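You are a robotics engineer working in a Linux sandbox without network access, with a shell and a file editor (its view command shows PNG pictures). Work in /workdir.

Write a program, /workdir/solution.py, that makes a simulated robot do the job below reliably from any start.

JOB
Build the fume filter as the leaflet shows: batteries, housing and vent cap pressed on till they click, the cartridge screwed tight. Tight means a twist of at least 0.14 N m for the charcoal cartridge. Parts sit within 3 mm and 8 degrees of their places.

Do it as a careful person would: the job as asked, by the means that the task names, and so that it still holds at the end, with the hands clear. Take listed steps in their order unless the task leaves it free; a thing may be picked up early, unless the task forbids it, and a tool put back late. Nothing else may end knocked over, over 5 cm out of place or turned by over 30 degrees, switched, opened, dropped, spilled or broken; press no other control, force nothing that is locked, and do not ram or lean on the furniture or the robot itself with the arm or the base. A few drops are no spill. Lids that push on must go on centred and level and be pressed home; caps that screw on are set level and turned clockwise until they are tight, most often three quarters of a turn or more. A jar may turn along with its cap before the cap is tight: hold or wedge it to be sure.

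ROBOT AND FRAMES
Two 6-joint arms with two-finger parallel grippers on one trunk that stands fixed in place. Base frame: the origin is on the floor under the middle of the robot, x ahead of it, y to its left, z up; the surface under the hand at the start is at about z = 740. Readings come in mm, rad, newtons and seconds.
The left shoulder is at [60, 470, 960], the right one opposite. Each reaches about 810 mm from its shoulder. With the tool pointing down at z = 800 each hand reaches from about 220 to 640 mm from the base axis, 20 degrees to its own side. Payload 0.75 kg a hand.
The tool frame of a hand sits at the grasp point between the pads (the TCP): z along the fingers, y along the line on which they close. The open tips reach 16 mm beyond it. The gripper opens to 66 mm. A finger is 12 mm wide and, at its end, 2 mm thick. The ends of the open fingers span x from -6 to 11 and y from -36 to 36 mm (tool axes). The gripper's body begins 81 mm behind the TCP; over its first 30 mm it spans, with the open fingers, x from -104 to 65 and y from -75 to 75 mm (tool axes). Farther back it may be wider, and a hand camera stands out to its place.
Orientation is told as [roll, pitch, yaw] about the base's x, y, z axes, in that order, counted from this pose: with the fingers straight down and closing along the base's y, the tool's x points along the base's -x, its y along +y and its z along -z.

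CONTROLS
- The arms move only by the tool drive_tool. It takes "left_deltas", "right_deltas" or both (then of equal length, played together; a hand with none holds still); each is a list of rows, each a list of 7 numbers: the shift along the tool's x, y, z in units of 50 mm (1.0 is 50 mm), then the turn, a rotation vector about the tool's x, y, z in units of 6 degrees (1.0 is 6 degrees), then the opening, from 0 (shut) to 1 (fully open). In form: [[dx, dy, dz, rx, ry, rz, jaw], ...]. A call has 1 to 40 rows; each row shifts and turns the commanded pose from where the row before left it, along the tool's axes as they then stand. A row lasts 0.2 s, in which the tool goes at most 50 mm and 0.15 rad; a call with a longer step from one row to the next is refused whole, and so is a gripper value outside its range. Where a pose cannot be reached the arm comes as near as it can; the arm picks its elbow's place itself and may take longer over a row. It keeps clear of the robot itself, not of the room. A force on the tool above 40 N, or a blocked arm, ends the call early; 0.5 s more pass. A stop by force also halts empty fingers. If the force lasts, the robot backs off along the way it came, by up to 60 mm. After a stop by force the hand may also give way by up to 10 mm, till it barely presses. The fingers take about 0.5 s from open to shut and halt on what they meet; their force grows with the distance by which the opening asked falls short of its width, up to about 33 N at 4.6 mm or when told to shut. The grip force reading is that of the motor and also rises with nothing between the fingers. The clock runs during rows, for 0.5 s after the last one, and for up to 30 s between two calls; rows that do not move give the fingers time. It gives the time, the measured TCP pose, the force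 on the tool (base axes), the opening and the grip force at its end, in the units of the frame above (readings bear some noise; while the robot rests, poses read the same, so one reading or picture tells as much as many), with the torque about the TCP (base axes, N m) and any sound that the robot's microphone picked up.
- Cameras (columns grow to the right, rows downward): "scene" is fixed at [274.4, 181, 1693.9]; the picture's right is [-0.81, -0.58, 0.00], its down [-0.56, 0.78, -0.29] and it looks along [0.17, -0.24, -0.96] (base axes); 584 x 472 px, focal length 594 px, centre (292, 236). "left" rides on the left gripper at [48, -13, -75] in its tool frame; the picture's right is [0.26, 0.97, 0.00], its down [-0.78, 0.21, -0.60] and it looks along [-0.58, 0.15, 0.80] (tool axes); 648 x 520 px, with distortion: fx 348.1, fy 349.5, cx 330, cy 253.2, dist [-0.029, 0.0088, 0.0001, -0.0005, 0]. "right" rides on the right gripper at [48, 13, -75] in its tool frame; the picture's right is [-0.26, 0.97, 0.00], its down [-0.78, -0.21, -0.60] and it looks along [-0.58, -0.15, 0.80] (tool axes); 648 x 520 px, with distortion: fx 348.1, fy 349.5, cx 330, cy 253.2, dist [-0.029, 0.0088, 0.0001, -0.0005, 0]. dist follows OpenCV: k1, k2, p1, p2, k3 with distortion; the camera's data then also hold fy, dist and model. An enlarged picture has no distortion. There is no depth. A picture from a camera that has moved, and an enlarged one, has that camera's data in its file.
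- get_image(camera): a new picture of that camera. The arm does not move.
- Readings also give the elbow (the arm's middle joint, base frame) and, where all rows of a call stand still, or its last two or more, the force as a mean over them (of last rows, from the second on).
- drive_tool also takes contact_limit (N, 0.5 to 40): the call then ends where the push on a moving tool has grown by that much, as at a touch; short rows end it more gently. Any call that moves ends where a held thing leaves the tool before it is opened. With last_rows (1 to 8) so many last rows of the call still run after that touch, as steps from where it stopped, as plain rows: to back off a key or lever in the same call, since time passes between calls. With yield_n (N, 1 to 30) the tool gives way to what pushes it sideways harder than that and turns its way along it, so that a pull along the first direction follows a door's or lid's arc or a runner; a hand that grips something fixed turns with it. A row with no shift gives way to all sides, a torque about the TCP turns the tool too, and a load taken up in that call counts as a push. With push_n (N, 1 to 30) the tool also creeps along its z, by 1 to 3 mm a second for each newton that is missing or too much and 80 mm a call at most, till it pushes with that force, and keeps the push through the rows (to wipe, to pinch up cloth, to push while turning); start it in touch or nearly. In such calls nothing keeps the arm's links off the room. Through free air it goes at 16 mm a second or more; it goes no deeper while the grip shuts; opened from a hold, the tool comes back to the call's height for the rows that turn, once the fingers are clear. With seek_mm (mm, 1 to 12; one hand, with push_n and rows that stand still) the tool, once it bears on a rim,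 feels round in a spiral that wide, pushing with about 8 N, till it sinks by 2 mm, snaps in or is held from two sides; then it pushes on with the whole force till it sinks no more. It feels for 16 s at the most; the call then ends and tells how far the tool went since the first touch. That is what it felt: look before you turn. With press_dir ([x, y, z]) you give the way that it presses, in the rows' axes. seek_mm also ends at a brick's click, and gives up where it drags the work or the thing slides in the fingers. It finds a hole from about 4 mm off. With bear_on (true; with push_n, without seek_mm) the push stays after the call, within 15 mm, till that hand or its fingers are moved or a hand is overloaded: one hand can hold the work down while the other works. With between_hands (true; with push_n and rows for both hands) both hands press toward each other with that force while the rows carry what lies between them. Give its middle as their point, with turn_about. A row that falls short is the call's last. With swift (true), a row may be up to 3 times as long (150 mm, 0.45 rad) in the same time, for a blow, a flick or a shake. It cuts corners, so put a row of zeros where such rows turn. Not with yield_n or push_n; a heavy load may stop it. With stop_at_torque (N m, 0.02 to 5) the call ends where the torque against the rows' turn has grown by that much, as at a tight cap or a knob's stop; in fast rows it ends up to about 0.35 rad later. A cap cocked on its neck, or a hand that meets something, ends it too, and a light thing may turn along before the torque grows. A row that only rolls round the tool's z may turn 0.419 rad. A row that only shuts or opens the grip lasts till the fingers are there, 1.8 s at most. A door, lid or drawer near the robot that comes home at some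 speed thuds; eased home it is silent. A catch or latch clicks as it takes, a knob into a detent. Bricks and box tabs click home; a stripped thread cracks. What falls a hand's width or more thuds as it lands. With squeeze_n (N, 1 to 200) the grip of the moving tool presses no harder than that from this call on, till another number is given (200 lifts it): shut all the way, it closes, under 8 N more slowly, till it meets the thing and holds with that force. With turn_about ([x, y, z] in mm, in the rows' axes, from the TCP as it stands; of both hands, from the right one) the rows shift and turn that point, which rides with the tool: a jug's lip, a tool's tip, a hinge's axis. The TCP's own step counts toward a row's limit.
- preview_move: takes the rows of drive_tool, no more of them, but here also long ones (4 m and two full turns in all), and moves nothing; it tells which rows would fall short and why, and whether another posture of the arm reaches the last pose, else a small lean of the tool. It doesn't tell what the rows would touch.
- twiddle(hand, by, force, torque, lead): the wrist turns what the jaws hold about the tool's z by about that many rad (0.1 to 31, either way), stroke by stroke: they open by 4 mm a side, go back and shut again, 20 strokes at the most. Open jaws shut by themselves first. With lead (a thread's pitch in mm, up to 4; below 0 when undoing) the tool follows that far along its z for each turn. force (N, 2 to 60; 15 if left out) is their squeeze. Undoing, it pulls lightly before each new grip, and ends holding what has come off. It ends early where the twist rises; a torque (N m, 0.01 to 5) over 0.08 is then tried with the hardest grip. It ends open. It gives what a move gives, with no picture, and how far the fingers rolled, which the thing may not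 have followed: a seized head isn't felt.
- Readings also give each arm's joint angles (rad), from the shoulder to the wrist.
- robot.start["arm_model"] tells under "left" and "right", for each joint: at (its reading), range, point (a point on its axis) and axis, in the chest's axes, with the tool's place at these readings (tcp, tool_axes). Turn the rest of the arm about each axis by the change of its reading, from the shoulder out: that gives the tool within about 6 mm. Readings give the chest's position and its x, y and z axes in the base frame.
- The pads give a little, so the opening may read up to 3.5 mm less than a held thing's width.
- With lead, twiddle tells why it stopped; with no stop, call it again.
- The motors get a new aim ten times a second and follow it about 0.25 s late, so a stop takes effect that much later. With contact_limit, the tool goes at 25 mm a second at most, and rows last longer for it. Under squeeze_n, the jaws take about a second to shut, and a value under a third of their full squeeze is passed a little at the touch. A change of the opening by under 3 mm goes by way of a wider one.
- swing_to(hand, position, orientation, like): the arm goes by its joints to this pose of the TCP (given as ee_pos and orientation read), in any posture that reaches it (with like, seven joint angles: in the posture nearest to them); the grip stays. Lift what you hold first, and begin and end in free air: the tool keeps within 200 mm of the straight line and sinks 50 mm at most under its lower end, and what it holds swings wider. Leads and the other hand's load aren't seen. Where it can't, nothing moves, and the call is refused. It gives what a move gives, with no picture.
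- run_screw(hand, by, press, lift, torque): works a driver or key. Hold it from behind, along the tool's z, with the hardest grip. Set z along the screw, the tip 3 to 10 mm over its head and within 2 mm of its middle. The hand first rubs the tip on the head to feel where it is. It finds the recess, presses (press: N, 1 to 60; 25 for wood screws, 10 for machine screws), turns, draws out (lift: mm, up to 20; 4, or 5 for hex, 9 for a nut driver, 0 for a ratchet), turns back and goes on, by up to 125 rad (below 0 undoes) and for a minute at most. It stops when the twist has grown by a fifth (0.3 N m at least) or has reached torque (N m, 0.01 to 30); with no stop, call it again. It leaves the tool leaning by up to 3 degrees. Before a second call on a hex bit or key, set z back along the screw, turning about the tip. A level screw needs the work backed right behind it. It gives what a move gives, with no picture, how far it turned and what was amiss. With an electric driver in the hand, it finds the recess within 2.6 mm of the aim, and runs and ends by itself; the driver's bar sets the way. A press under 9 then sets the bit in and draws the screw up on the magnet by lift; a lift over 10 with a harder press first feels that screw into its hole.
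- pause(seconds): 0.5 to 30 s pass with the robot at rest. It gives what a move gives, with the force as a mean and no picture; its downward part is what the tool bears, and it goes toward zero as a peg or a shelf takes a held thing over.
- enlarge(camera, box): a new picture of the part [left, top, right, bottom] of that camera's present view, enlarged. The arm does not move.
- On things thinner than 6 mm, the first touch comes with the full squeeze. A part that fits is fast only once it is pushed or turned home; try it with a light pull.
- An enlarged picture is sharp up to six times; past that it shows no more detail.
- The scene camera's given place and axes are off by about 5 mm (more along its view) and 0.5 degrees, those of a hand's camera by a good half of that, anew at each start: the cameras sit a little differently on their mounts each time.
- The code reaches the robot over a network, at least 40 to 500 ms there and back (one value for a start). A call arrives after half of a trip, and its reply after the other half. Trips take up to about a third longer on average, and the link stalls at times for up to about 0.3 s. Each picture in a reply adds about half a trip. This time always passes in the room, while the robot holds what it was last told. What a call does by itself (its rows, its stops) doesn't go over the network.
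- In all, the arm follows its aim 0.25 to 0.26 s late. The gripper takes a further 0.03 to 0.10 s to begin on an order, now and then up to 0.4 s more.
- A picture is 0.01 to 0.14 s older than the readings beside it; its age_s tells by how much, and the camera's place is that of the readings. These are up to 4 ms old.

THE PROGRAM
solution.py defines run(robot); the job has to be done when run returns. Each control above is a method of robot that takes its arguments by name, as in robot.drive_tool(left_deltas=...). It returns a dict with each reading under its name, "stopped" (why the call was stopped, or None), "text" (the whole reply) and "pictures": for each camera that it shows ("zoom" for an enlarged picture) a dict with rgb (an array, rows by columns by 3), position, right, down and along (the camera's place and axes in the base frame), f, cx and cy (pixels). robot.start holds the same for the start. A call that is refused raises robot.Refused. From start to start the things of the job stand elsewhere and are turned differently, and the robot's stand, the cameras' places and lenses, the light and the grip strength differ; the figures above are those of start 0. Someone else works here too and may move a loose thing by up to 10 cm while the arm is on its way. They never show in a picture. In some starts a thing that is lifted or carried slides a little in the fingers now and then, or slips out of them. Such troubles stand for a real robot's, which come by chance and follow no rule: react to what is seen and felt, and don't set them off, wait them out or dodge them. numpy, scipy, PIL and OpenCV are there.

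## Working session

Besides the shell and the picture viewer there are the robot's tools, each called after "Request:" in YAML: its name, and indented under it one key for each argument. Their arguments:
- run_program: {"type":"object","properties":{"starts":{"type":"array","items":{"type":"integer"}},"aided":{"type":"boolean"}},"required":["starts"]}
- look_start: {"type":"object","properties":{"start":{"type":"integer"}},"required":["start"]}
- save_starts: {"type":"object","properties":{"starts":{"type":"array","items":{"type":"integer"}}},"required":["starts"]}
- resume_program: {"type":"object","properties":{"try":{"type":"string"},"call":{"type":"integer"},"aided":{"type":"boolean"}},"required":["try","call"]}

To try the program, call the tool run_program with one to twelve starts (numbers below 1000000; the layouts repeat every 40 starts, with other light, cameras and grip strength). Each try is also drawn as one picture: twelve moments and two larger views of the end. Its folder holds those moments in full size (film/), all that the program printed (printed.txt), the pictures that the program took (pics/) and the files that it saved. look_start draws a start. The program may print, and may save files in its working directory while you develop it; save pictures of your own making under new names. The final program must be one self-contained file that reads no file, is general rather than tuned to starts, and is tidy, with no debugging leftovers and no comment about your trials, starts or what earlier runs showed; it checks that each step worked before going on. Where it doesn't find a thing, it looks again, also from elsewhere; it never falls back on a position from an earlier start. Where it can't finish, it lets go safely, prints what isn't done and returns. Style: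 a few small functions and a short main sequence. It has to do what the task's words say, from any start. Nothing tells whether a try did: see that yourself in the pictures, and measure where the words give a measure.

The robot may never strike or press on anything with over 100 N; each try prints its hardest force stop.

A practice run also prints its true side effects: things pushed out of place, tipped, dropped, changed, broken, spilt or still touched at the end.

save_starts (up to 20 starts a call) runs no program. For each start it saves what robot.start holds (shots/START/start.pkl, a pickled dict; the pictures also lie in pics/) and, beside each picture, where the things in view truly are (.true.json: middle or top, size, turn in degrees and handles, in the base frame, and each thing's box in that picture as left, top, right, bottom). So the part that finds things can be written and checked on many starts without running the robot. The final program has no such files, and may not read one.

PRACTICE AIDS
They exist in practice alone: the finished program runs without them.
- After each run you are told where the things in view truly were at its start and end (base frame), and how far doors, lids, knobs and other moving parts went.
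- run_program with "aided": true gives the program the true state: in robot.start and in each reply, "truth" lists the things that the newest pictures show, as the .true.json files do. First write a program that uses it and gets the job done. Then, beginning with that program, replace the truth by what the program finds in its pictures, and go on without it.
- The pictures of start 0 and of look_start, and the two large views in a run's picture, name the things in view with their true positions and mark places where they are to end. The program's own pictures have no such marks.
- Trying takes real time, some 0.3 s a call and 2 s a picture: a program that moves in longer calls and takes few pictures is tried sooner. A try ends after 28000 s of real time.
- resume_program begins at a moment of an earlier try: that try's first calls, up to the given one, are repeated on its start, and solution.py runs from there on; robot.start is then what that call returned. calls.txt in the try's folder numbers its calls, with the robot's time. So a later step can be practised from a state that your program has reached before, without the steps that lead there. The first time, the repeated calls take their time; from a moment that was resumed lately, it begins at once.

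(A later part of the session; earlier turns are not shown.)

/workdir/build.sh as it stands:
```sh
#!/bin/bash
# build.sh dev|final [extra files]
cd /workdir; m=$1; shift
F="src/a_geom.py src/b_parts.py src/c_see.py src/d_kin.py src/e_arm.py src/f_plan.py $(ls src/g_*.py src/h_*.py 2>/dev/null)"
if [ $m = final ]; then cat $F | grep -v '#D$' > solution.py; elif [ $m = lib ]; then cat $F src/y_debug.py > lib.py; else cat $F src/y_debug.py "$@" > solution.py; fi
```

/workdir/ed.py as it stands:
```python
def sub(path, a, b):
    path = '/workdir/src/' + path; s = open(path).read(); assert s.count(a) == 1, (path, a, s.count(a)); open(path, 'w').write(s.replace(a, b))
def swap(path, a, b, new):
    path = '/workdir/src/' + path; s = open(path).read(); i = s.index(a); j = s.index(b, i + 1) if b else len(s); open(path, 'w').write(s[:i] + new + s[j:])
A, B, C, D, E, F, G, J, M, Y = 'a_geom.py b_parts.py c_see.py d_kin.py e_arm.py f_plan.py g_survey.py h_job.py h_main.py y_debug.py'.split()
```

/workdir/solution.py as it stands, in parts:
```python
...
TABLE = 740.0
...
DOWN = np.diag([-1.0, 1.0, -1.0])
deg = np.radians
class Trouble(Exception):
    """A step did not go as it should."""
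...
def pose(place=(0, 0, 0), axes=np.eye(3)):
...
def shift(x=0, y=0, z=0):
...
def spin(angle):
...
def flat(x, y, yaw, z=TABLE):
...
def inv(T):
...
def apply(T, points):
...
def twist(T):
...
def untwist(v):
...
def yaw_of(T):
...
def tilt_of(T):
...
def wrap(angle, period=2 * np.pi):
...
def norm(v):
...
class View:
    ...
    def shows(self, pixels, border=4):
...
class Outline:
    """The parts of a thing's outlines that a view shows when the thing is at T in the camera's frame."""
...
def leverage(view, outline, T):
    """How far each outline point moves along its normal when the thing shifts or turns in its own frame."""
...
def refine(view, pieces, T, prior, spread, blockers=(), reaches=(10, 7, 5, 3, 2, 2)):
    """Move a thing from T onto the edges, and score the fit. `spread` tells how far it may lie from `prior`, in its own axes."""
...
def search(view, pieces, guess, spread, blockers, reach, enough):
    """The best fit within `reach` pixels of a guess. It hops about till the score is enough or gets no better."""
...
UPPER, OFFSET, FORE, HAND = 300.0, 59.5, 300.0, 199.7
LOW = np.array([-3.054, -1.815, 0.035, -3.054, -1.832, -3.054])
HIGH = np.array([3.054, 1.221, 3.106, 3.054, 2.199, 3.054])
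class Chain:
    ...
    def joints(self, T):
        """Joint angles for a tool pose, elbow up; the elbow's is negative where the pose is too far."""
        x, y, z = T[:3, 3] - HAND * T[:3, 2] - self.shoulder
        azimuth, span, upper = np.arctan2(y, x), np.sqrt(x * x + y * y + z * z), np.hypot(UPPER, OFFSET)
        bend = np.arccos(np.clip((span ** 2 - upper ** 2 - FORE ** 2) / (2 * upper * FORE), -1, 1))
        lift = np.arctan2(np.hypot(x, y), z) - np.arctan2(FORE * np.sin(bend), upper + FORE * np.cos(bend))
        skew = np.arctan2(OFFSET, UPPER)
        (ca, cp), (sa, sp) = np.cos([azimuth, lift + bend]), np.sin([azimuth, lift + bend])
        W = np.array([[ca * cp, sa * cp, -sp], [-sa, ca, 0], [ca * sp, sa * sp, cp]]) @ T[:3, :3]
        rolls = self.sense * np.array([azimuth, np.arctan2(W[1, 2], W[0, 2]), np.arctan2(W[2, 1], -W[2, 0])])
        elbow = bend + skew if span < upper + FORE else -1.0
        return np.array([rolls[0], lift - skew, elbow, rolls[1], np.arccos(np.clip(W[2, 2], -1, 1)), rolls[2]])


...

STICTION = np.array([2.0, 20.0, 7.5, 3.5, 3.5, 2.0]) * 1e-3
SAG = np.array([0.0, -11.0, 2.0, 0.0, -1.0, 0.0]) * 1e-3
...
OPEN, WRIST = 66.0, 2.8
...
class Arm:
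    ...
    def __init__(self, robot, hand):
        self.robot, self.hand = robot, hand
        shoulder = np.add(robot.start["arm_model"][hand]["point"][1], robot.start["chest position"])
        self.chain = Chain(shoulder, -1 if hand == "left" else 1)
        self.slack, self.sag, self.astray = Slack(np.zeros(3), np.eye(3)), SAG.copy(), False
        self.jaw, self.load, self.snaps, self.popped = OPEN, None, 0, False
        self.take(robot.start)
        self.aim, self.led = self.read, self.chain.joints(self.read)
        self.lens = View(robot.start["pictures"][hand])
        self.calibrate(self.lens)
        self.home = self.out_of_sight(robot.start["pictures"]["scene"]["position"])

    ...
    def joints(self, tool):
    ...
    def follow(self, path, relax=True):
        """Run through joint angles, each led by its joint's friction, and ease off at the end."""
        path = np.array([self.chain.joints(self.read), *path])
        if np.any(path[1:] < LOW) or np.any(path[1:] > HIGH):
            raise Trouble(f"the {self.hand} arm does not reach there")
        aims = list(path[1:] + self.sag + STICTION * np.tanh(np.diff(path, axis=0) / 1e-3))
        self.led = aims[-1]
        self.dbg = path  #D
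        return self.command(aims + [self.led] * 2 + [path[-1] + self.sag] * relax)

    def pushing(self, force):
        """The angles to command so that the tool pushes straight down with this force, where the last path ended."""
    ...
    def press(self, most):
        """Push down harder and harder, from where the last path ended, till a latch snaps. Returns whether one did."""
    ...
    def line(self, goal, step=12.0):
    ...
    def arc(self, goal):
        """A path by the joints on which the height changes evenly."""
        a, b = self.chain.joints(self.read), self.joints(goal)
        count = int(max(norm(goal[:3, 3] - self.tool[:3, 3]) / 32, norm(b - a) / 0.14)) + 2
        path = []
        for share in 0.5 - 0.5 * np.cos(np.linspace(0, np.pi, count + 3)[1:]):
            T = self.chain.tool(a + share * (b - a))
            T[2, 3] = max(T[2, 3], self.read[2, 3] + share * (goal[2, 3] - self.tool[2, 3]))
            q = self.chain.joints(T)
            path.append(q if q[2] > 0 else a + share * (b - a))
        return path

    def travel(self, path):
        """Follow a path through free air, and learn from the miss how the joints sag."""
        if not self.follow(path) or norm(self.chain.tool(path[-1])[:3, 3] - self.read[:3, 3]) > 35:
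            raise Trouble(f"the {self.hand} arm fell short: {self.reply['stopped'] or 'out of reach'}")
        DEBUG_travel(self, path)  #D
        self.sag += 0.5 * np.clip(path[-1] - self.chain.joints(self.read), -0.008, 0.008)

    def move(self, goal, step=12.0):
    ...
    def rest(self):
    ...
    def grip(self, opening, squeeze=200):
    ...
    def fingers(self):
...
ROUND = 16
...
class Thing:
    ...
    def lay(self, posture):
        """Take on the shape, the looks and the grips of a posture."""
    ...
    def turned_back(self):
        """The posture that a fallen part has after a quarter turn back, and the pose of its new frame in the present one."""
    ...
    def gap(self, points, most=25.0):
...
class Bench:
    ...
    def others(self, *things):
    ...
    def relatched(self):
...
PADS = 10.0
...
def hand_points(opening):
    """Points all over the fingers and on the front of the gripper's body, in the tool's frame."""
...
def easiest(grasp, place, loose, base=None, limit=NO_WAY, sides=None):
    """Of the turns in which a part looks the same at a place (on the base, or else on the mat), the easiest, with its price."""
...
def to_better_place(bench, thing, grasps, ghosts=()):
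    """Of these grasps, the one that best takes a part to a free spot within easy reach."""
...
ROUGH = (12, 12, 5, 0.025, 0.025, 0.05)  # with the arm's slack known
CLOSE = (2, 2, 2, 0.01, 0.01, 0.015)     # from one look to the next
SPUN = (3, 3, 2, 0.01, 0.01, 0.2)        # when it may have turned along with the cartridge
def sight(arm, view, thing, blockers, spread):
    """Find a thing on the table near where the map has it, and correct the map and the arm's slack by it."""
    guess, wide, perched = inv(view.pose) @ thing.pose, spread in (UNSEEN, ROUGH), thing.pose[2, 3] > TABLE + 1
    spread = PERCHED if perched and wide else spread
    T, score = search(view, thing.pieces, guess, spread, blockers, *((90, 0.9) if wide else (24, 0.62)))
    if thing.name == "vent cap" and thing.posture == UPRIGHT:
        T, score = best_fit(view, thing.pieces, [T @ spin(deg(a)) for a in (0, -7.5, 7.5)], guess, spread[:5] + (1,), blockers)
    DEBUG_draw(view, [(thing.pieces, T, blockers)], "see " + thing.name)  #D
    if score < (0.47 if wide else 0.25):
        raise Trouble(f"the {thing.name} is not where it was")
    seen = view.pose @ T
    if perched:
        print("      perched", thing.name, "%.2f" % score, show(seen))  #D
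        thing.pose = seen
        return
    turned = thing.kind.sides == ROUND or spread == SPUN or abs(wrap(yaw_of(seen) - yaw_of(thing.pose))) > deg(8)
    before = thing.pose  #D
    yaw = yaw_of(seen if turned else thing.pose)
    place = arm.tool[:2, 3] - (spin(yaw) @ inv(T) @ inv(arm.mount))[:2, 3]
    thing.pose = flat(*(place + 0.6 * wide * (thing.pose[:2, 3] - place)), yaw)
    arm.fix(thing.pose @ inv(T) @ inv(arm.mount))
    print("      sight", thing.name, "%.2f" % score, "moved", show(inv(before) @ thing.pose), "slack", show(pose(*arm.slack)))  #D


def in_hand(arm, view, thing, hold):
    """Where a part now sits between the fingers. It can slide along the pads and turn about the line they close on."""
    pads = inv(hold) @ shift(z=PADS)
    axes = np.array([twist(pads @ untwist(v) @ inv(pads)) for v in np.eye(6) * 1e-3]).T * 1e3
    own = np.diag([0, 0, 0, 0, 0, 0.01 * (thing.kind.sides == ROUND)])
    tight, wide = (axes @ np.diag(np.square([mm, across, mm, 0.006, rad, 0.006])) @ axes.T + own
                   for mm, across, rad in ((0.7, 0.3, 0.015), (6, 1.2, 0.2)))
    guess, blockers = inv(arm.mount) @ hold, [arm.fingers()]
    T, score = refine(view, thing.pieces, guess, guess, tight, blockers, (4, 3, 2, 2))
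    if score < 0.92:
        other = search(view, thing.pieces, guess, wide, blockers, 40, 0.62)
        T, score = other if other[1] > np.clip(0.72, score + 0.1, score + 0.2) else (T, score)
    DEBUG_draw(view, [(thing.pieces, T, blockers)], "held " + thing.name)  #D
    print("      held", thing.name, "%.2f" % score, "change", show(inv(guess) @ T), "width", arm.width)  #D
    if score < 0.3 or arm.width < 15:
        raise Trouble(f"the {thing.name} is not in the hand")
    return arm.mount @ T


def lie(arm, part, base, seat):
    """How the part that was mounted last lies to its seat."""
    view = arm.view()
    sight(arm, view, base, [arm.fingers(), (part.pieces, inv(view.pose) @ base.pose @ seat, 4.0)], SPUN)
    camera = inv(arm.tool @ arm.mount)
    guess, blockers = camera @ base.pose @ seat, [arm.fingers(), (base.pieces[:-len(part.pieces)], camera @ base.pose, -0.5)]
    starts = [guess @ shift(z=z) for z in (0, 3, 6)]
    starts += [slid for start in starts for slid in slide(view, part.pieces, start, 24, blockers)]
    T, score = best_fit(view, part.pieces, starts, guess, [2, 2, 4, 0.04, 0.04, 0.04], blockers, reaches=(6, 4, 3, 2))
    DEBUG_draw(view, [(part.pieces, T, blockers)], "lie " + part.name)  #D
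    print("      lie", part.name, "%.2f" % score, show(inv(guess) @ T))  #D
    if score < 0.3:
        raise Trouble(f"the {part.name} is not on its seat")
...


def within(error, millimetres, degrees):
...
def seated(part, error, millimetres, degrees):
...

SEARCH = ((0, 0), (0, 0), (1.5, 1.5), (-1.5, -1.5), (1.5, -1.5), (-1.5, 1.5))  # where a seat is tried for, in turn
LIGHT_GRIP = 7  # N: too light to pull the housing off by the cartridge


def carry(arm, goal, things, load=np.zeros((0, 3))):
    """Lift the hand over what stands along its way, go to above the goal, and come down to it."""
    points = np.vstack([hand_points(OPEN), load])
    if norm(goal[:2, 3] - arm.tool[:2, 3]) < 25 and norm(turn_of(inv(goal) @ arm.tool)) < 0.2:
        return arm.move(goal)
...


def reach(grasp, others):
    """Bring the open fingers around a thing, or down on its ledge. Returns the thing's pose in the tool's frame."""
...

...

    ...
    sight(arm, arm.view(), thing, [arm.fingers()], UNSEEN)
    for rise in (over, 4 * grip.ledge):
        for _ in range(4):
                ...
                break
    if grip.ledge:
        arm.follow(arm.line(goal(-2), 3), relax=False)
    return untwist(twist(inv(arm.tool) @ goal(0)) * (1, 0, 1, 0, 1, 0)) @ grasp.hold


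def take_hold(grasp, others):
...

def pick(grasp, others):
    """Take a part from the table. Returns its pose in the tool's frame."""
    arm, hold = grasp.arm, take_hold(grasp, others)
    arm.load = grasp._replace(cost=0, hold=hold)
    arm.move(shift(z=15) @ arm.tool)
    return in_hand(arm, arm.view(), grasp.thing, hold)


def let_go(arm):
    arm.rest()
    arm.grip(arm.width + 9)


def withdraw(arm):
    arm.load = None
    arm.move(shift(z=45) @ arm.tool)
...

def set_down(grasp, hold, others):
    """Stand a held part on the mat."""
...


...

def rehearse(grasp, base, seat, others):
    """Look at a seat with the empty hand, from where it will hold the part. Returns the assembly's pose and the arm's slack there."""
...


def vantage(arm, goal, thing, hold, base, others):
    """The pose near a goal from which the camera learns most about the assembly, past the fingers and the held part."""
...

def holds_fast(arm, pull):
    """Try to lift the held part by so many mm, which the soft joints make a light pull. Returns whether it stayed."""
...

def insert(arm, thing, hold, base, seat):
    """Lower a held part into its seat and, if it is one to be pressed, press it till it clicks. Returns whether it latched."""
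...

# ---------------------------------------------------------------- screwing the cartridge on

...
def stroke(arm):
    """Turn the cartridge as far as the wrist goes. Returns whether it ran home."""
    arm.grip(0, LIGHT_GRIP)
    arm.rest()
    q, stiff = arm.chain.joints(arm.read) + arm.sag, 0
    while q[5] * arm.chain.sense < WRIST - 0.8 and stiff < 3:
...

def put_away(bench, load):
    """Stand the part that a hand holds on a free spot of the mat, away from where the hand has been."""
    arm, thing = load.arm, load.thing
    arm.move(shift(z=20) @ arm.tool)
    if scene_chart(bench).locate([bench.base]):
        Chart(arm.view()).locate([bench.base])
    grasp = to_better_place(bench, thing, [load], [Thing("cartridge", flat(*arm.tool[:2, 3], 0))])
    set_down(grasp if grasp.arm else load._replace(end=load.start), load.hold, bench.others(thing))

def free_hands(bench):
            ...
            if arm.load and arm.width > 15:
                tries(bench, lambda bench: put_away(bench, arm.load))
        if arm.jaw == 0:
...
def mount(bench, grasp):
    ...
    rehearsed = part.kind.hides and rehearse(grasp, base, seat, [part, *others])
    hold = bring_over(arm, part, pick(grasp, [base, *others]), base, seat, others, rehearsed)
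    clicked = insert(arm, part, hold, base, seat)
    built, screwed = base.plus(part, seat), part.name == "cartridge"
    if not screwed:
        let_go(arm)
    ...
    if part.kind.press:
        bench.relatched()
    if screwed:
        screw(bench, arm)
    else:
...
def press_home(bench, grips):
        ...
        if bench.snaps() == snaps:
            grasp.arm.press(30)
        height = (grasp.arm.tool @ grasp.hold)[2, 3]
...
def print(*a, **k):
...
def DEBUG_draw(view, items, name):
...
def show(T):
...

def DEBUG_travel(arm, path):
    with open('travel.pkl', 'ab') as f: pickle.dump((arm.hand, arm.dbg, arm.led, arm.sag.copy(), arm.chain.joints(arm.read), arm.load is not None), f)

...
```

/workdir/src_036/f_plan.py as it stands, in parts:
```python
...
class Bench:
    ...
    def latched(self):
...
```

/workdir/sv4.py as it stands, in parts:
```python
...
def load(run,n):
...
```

```bash
cd /workdir && for r in 040_start43 041_start50 040_start48 041_start42 041_start15 040_start15; do echo == $r; grep -E "PLAN|check|DOWN|line_up|MISSED" runs/$r/log.txt | sed 's/  */ /g;s/^ //' | awk '/^line_up/{l=$0;n++;next} /^DOWN/{print n, l, $0; n=0; next} {print}' | awk '/^PLAN/{if(m)print b; b=$0;m=0;next} /MISSED/{m=1;next} {b=b"\n  "$0} END{if(m)print b}' | cut -c1-170; done
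```

```text
== 040_start43
PLAN housing 2.5R32/56(1.1,1.4) True 132
  check [1.3 0.6 1.5 | 0.5 -0.3 0.3]
  2 line_up [0.5 0.2 15.1 | 0.0 -0.2 -0.0] DOWN housing [1.9 0.4 9.7 | -0.2 -0.2 0.1] [-12.2, -19.2, 17.8]
  3 line_up [0.3 0.4 14.4 | 0.1 -0.1 0.1] DOWN housing [2.4 3.9 10.9 | 0.5 -0.3 0.8] [-4.9, -4.5, 12.8]
  2 line_up [-0.3 0.1 13.6 | 0.0 0.0 0.1] DOWN housing [5.3 4.3 11.0 | 0.1 -0.3 0.5] [-7.1, -11.1, 14.6]
  5 line_up [-0.1 -0.3 13.6 | -0.2 -0.2 0.1] DOWN housing [0.8 0.1 2.2 | 0.4 -0.7 0.1] [-3.8, -7.6, 4.8]
== 041_start50
PLAN housing 2.2L16/56(0.9,1.3) True 212
  check [-0.2 -0.6 0.6 | 0.0 0.3 0.2]
  1 line_up [0.1 0.2 14.6 | 0.0 -0.2 -0.1] DOWN housing [0.4 -0.3 9.0 | 0.1 2.5 0.0] [-1.7, 4.1, 8.1]
  2 line_up [0.2 -0.1 14.5 | -0.0 -0.1 -0.1] DOWN housing [2.6 -2.9 10.9 | -0.5 -0.1 -0.3] [-3.5, 3.6, 12.6]
  4 line_up [-0.6 -0.1 12.0 | -0.1 0.0 -0.2] DOWN housing [1.3 0.8 5.5 | -0.1 3.9 -0.4] [-5.3, 6.3, 8.1]
  2 line_up [0.1 -0.7 16.0 | -0.3 0.2 -0.1] DOWN housing [0.4 -3.6 10.5 | -0.0 0.3 -0.7] [-6.0, 5.8, 13.4]
  1 line_up [0.1 0.0 13.0 | 0.3 0.2 -0.4] DOWN housing [5.3 -4.0 7.1 | -0.2 -3.4 -0.3] [0.5, -0.5, 11.5]
  1 line_up [-0.7 0.0 14.4 | 0.0 -0.2 0.3] DOWN housing [-1.2 0.2 1.8 | -0.3 0.0 -0.2] [-3.5, 2.7, 6.4]
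== 040_start48
PLAN housing 2.0L24/56(1.9,1.1) True 118
  check [-0.7 0.7 -0.5 | 0.2 -0.5 -0.1]
  1 line_up [-0.2 0.1 14.3 | -0.1 0.2 0.2] DOWN housing [1.3 0.6 9.1 | 0.3 0.0 0.1] [-4.9, 6.8, 13.4]
  2 line_up [0.0 -0.8 10.5 | -0.1 0.1 0.0] DOWN housing [0.8 0.4 1.7 | 0.1 -0.0 -0.1] [-9.6, 8.4, 4.5]
== 041_start42
PLAN housing 1.8R16/56(1.1,1.2) True 146
  check [-0.1 -1.1 0.6 | -0.1 -0.4 -0.1]
  1 line_up [-0.1 0.3 15.4 | -0.0 0.0 0.2] DOWN housing [0.4 -1.3 9.3 | -0.4 -0.1 0.0] [-2.3, -2.5, 13.2]
  3 line_up [-0.5 0.5 12.6 | 0.0 -0.0 -0.0] DOWN housing [0.1 -0.9 1.6 | -0.1 -0.1 0.1] [-6.5, -5.6, 5.0]
== 041_start15
PLAN battery 2.0L24/40(1.2,1.2) True 53
  1 line_up [0.8 -0.2 9.7 | -0.2 -0.1 0.0] DOWN battery [2.2 -1.0 5.9 | -0.3 -0.9 -0.1] [-1.6, 0.5, 10.9]
  4 line_up [-0.7 -0.0 8.4 | -0.0 0.1 -0.4] DOWN battery [0.9 0.1 4.7 | -0.1 -0.2 0.0] [-7.8, 9.5, 4.8]
== 040_start15
PLAN fan 0.8L8/40(2.1,1.2) True 26
  1 line_up [-0.5 0.3 9.7 | 0.1 -0.4 0.1] DOWN fan [1.7 -1.9 3.5 | -0.2 -0.5 0.2] [-8.3, 11.5, 3.7]
  2 line_up [-0.5 -0.1 12.0 | -0.2 0.1 -0.0] DOWN fan [0.3 -0.2 0.5 | -0.1 0.1 -0.1] [-5.4, 6.1, 5.2]
```

```bash
cd /workdir && cp -r src src_041 && python - <<'E'
from ed import *
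# kinematics
sub(D,'"""Joint angles for a tool pose, elbow up; the elbow\'s is negative where the pose is too far."""','"""Joint angles for a tool pose, elbow up, or for the nearest pose within reach."""')
sub(D,"(2 * upper * FORE), -1, 1))","(2 * upper * FORE), -1, np.cos(0.15)))")
sub(D,'''        elbow = bend + skew if span < upper + FORE else -1.0
        return np.array([rolls[0], lift - skew, elbow, rolls[1], np.arccos(np.clip(W[2, 2], -1, 1)), rolls[2]])
''','''        return np.clip([rolls[0], lift - skew, bend + skew, rolls[1], np.arccos(np.clip(W[2, 2], -1, 1)), rolls[2]], LOW, HIGH)
''')
sub(E,'''        if np.any(path[1:] < LOW) or np.any(path[1:] > HIGH):
            raise Trouble(f"the {self.hand} arm does not reach there")
''','')
sub(E,'''            q = self.chain.joints(T)
            path.append(q if q[2] > 0 else a + share * (b - a))
''','''            path.append(self.chain.joints(T))
''')
sub(E,"np.array([2.0, 20.0, 7.5, 3.5, 3.5, 2.0])","np.array([2.6, 21.0, 7.5, 3.0, 3.0, 2.0])")
sub(E,"self.sag += 0.5 * np.clip(path[-1] - self.chain.joints(self.read), -0.008, 0.008)","self.sag += 0.6 * np.clip(path[-1] - self.chain.joints(self.read), -0.01, 0.01)")
sub(E,"        DEBUG_travel(self, path)  #D\n","")
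sub(E,"        self.dbg = path  #D\n","")
sub(E,'''        self.jaw, self.load, self.snaps, self.popped = OPEN, None, 0, False
''','''        self.jaw, self.snaps, self.popped = OPEN, 0, False
        self.load, self.hold = None, None  # the grasp with which it took a part, and that part's pose in the tool as last seen
''')
swap(Y,"\ndef DEBUG_travel",None,"")
# sight
sub(J,"turned = thing.kind.sides == ROUND or spread == SPUN or abs(wrap(yaw_of(seen) - yaw_of(thing.pose))) > deg(8)\n",
      "turned = thing.radius < 50 or spread == SPUN or abs(yaw_of(inv(thing.pose) @ seen)) > deg(15)  # else the map's turn is the surer\n")
swap(J,"def in_hand","def lie(",'''def in_hand(arm, view):
    """See where the held part now sits between the fingers. It can slide along the pads and turn about the line they close on."""
    thing, pads = arm.load.thing, inv(arm.hold) @ shift(z=PADS)
    axes = np.array([twist(pads @ untwist(v) @ inv(pads)) for v in np.eye(6) * 1e-3]).T * 1e3
    own = np.diag([0, 0, 0, 0, 0, 0.01 * (thing.kind.sides == ROUND)])
    tight, wide = (axes @ np.diag(np.square([mm, across, mm, 0.006, rad, 0.006])) @ axes.T + own
                   for mm, across, rad in ((0.7, 0.3, 0.015), (6, 1.2, 0.2)))
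    guess, blockers = inv(arm.mount) @ arm.hold, [arm.fingers()]
    T, score = refine(view, thing.pieces, guess, guess, tight, blockers, (4, 3, 2, 2))
    if score < 0.92:
        other = search(view, thing.pieces, guess, wide, blockers, 40, 0.62)
        T, score = other if other[1] > np.clip(0.72, score + 0.1, score + 0.2) else (T, score)
    DEBUG_draw(view, [(thing.pieces, T, blockers)], "held " + thing.name)  #D
    print("      held", thing.name, "%.2f" % score, "change", show(inv(guess) @ T), "width", arm.width)  #D
    if score < 0.3 or arm.width < 15:
        raise Trouble(f"the {thing.name} is not in the hand")
    arm.hold = arm.mount @ T


''')
swap(J,"SEARCH = ","LIGHT_GRIP",'''SEARCH = ((0, 0), (0, 0), (-1.3, 0), (1.3, 0), (0, -1.3), (0, 1.3))  # where a seat is tried for, in turn
''')
sub(J,'''def carry(arm, goal, things, load=np.zeros((0, 3))):''','''def carry(arm, goal, things):''')
sub(J,"points = np.vstack([hand_points(OPEN), load])\n    if norm(goal","points = bulk(arm)\n    if norm(goal")
sub(J,"def carry(arm",'''def bulk(arm):
    """Points on the hand and on what it holds, in the tool's frame."""
    return np.vstack([hand_points(OPEN), *([apply(arm.hold, arm.load.thing.hull)] if arm.load else [])])


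def carry(arm''')
sub(J,"for rise in (over, 4 * grip.ledge):","for rise in (over, 6 * grip.ledge):")
sub(J,'''                break
    if grip.ledge:
''','''                break
        if not within(error, 6, 6):
            raise Trouble(f"the hand cannot get at the {thing.name}")
    if grip.ledge:
''')
swap(J,"def pick(","def let_go",'''def pick(grasp, others):
    """Take a part from the table."""
    arm = grasp.arm
    arm.hold, arm.load = take_hold(grasp, others), grasp._replace(cost=0)
    arm.move(shift(z=15) @ arm.tool)
    in_hand(arm, arm.view())


def can_level(arm, place, others, base=None):
    """Whether the hand can still bring its part level to a place, the way the part has slid in the fingers."""
    return (tilt_of(inv(arm.load.hold) @ arm.hold) < deg(6)
            or easiest(arm.load._replace(hold=arm.hold), place, others, base, sides=1)[1] is not None)


''')
swap(J,"def set_down(","def rehearse",'''def set_down(arm, spot, others):
    """Stand the held part on the mat."""
    thing = arm.load.thing

    def foot(tool):
        return apply(tool @ arm.hold, thing.hull)[:, 2].min() - TABLE

    def goal(rise):
        tool = spot @ inv(arm.hold if can_level(arm, spot, others) else arm.load.hold)
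        return shift(z=rise - foot(tool)) @ tool

    carry(arm, goal(12), others)
    with contextlib.suppress(Trouble):
        in_hand(arm, arm.view())
    arm.move(goal(7))
    arm.follow(arm.line(goal(-4), 4), relax=False)
    stands = arm.tool @ arm.hold
    print("    set down", show(inv(spot) @ stands), arm.reply[arm.hand + "_contact_force"])  #D
    if foot(arm.tool) > 13:
        raise Trouble(f"something lies where the {thing.name} was to stand")
    thing.pose = flat(*stands[:2, 3], yaw_of(stands))
    let_go(arm)
    withdraw(arm)


def relocate(grasp, others):
    """Take a part to another spot on the mat, turning it a quarter toward upright if that is the plan."""
    arm = grasp.arm
    pick(grasp, others)
    if grasp.rights:
        posture, step = grasp.thing.turned_back()
        grasp.thing.lay(posture)
        arm.hold, arm.load = arm.hold @ step, arm.load._replace(hold=grasp.hold @ step)
    set_down(arm, grasp.end, others)


def look(arm, base, spread=CLOSE):
    """Take one picture of the held part and, unless it hides that, of the assembly."""
    view, thing = arm.view(), arm.load.thing
    in_hand(arm, view)
    if spread != CLOSE or not thing.kind.hides:
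        sight(arm, view, base, [arm.fingers(), (thing.pieces, inv(arm.mount) @ arm.hold, 1.0)], spread)


''')
swap(J,"def vantage","def holds_fast",'''def vantage(arm, goal, base, others):
    """The pose near a goal from which the camera learns most about the assembly, past the fingers and the held part."""
    blockers = [arm.fingers(), (arm.load.thing.pieces, inv(arm.mount) @ arm.hold, 6.0)]
    points = np.vstack([bulk(arm), apply(arm.hold, arm.load.thing.rim - (0, 0, 5))])

    def worth(tool):
        q, T = arm.joints(tool), inv(tool @ arm.mount) @ base.pose
        room = min([25] + [other.gap(apply(tool, points)) for other in others])
        outline = Outline(arm.lens, base.pieces, T, blockers, 8.0)
        if room < 20 or q[2] < 0.55 or np.minimum(q - LOW, HIGH - q).min() < 0.05 or len(outline.points) < 12:
            return -np.inf
        J = leverage(arm.lens, outline, T)[arm.lens.shows(outline.pixels, 30)] * ROUGH
        return np.linalg.slogdet(J.T @ J / 16 + np.eye(6))[1] - norm(tool[:3, 3] - goal[:3, 3]) / 25

    heading = spin(yaw_of(goal @ pose(axes=DOWN)))
    offsets = itertools.product((50, 30, 10), (0, 25, -25, -50), (0, -30, 30, -55, 55, -80, 80))
    return max((shift(*apply(heading, (x, y, z))) @ goal for z, x, y in offsets), key=worth)


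def over_seat(arm, base, seat, others, rise):
    """The tool's pose that has the held part level, so far above its seat."""
    if not can_level(arm, base.pose @ seat, others, base):
        raise Trouble(f"the {arm.load.thing.name} has slid too far in the fingers")
    return shift(z=rise) @ base.pose @ seat @ inv(arm.hold)


def bring_over(arm, base, seat, others, rehearsed):
    """Carry the held part to above its seat, with a look at the assembly on the way."""
    rise = max(base.top - seat[2, 3], arm.load.thing.kind.entry) + 8
    base.pose, arm.slack = rehearsed or (base.pose, arm.slack)
    carry(arm, vantage(arm, over_seat(arm, base, seat, others, rise), base, others), [base, *others])
    expected = inv(arm.tool) @ base.pose
    look(arm, base, ROUGH)
    print("    check" if rehearsed else "    seen", show(inv(expected) @ inv(arm.tool) @ base.pose))  #D
    if rehearsed and within(inv(expected) @ inv(arm.tool) @ base.pose, 4, 2.2):
        base.pose, arm.slack = rehearsed
    carry(arm, over_seat(arm, base, seat, others, rise), others)


def line_up(arm, base, seat, others):
    """Bring the held part to just above its seat."""
    for _ in range(7):
        arm.move(over_seat(arm, base, seat, others, arm.load.thing.kind.entry + 4), 8)
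        look(arm, base)
        error = inv(base.pose @ seat) @ arm.tool @ arm.hold
        print("    line_up", show(error))  #D
        if within(error, 0.8, 1.2):
            break
    if not within(error, 4, 4):
        raise Trouble(f"the {arm.load.thing.name} cannot be lined up with its seat")


''')
swap(J,"def insert(","# ---------------------------------------------------------------- screwing",'''def insert(arm, base, seat, others):
    """Lower the held part into its seat and, if it is one to be pressed, press it till it clicks. Returns whether it latched."""
    snaps, thing, kind = arm.snaps, arm.load.thing, arm.load.thing.kind
    for offset in SEARCH:
        line_up(arm, base, seat @ shift(*offset), others)
        if thing.name == "cartridge":
            arm.grip(0, LIGHT_GRIP)
        arm.follow(arm.line(over_seat(arm, base, seat @ shift(*offset), others, kind.sinks), 2.5), relax=False)
        if arm.snaps > snaps:
            return True
        look(arm, base)
        error = inv(base.pose @ seat) @ arm.tool @ arm.hold
        print("    DOWN", thing.name, show(error), arm.reply[arm.hand + "_contact_force"])  #D
        if not kind.press and seated(thing, error, 2.5, 4):
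            return False
        pressed = kind.press and seated(thing, error, 4, 3)
        if pressed and arm.press(kind.press) or holds_fast(arm, kind.entry + 8) and pressed:
            return True
        print("    MISSED")  #D
    raise Trouble(f"the {thing.name} does not go in")


''')
sub(J,'''    """Turn the cartridge as far as the wrist goes. Returns whether it ran home."""''','''    """Turn the cartridge as far as the wrist goes, bearing down against the joints' friction. Returns whether it ran home."""''')
sub(J,"q, stiff = arm.chain.joints(arm.read) + arm.sag, 0","q, stiff = arm.pushing(8), 0")
sub(J,'''arm.width)  #D
    return stiff == 3''','''arm.width)  #D
    arm.rest()
    return stiff == 3''')
# main
sub(M,'''def put_away(bench, load):
    """Stand the part that a hand holds on a free spot of the mat, away from where the hand has been."""
    arm, thing = load.arm, load.thing
''','''def put_away(bench, arm):
    """Stand the part that a hand holds on a free spot of the mat, away from where the hand has been."""
    thing = arm.load.thing
''')
sub(M,"to_better_place(bench, thing, [load], ","to_better_place(bench, thing, [arm.load], ")
sub(M,"set_down(grasp if grasp.arm else load._replace(end=load.start), load.hold, bench.others(thing))","set_down(arm, grasp.end if grasp.arm else arm.load.start, bench.others(thing))")
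sub(M,"put_away(bench, arm.load))","put_away(bench, arm))")
sub(M,'''    hold = bring_over(arm, part, pick(grasp, [base, *others]), base, seat, others, rehearsed)
    clicked = insert(arm, part, hold, base, seat)
''','''    pick(grasp, [base, *others])
    bring_over(arm, base, seat, others, rehearsed)
    clicked = insert(arm, base, seat, others)
''')
sub(M,"grasp.arm.press(30)","grasp.arm.press(21)")
sub(M,'''        bench.relatched()
    elif bench.cap_loose:''','''        bench.relatched()
        bench.cap_loose = not bench.steps  # it may have been the cap that let go
    elif bench.cap_loose:''')
E
./build.sh dev; python -m pyflakes solution.py 2>&1 | head; python -c "
import ast,sys;ast.parse(open('/workdir/solution.py').read())"; grep -n "wrap(" solution.py
```

```text
python3.13: No module named pyflakes
81:def wrap(angle, period=2 * np.pi):
```

```bash
cd /workdir && ls && wc -l src/* && cat build.sh && ls runs | tail -20
```

```text
__pycache__
an1.py
an3.py
build.sh
cal1.py
cart1.py
dimfit.py
dimfit2.py
ed.py
exp1.py
exp2.py
exp3.py
exp4.py
exp5.py
exp6.py
exp7.py
exp8.py
exp9.py
fingfit.py
head7.py
hop1.py
hop2.py
hop3.py
hop4.py
hop5.py
hop6.py
kin0.py
lay.py
lay2.py
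lib.py
log.sh
m.png
m.sh
mont.py
pics
plantest.py
pt2.py
pt3.py
pt4.py
runs
shots
sol_034.py
solution.py
src
src_029
src_036
src_040
src_041
st1.py
st2.py
start0
sum.sh
sv1.py
sv2.py
sv3.py
sv4.py
sv5.py
sv6.py
t2.py
t5.py
tmp
tr1.py
tr2.py
tr3.py
vt.py
x1.py
x2.py
x3.py
x4.py
  165 src/a_geom.py
   57 src/b_parts.py
  146 src/c_see.py
   42 src/d_kin.py
  159 src/e_arm.py
  348 src/f_plan.py
   92 src/g_survey.py
  377 src/h_job.py
  156 src/h_main.py
   93 src/y_debug.py
 1635 total
#!/bin/bash
# build.sh dev|final [extra files]
cd /workdir; m=$1; shift
F="src/a_geom.py src/b_parts.py src/c_see.py src/d_kin.py src/e_arm.py src/f_plan.py $(ls src/g_*.py src/h_*.py 2>/dev/null)"
if [ $m = final ]; then cat $F | grep -v '#D$' > solution.py; elif [ $m = lib ]; then cat $F src/y_debug.py > lib.py; else cat $F src/y_debug.py "$@" > solution.py; fi
038_start7
039_start0
040_start11
040_start14
040_start15
040_start41
040_start43
040_start45
040_start48
040_start6
041_start15
041_start42
041_start44
041_start46
041_start47
041_start49
041_start50
041_start52
042_start46
043_start46
```

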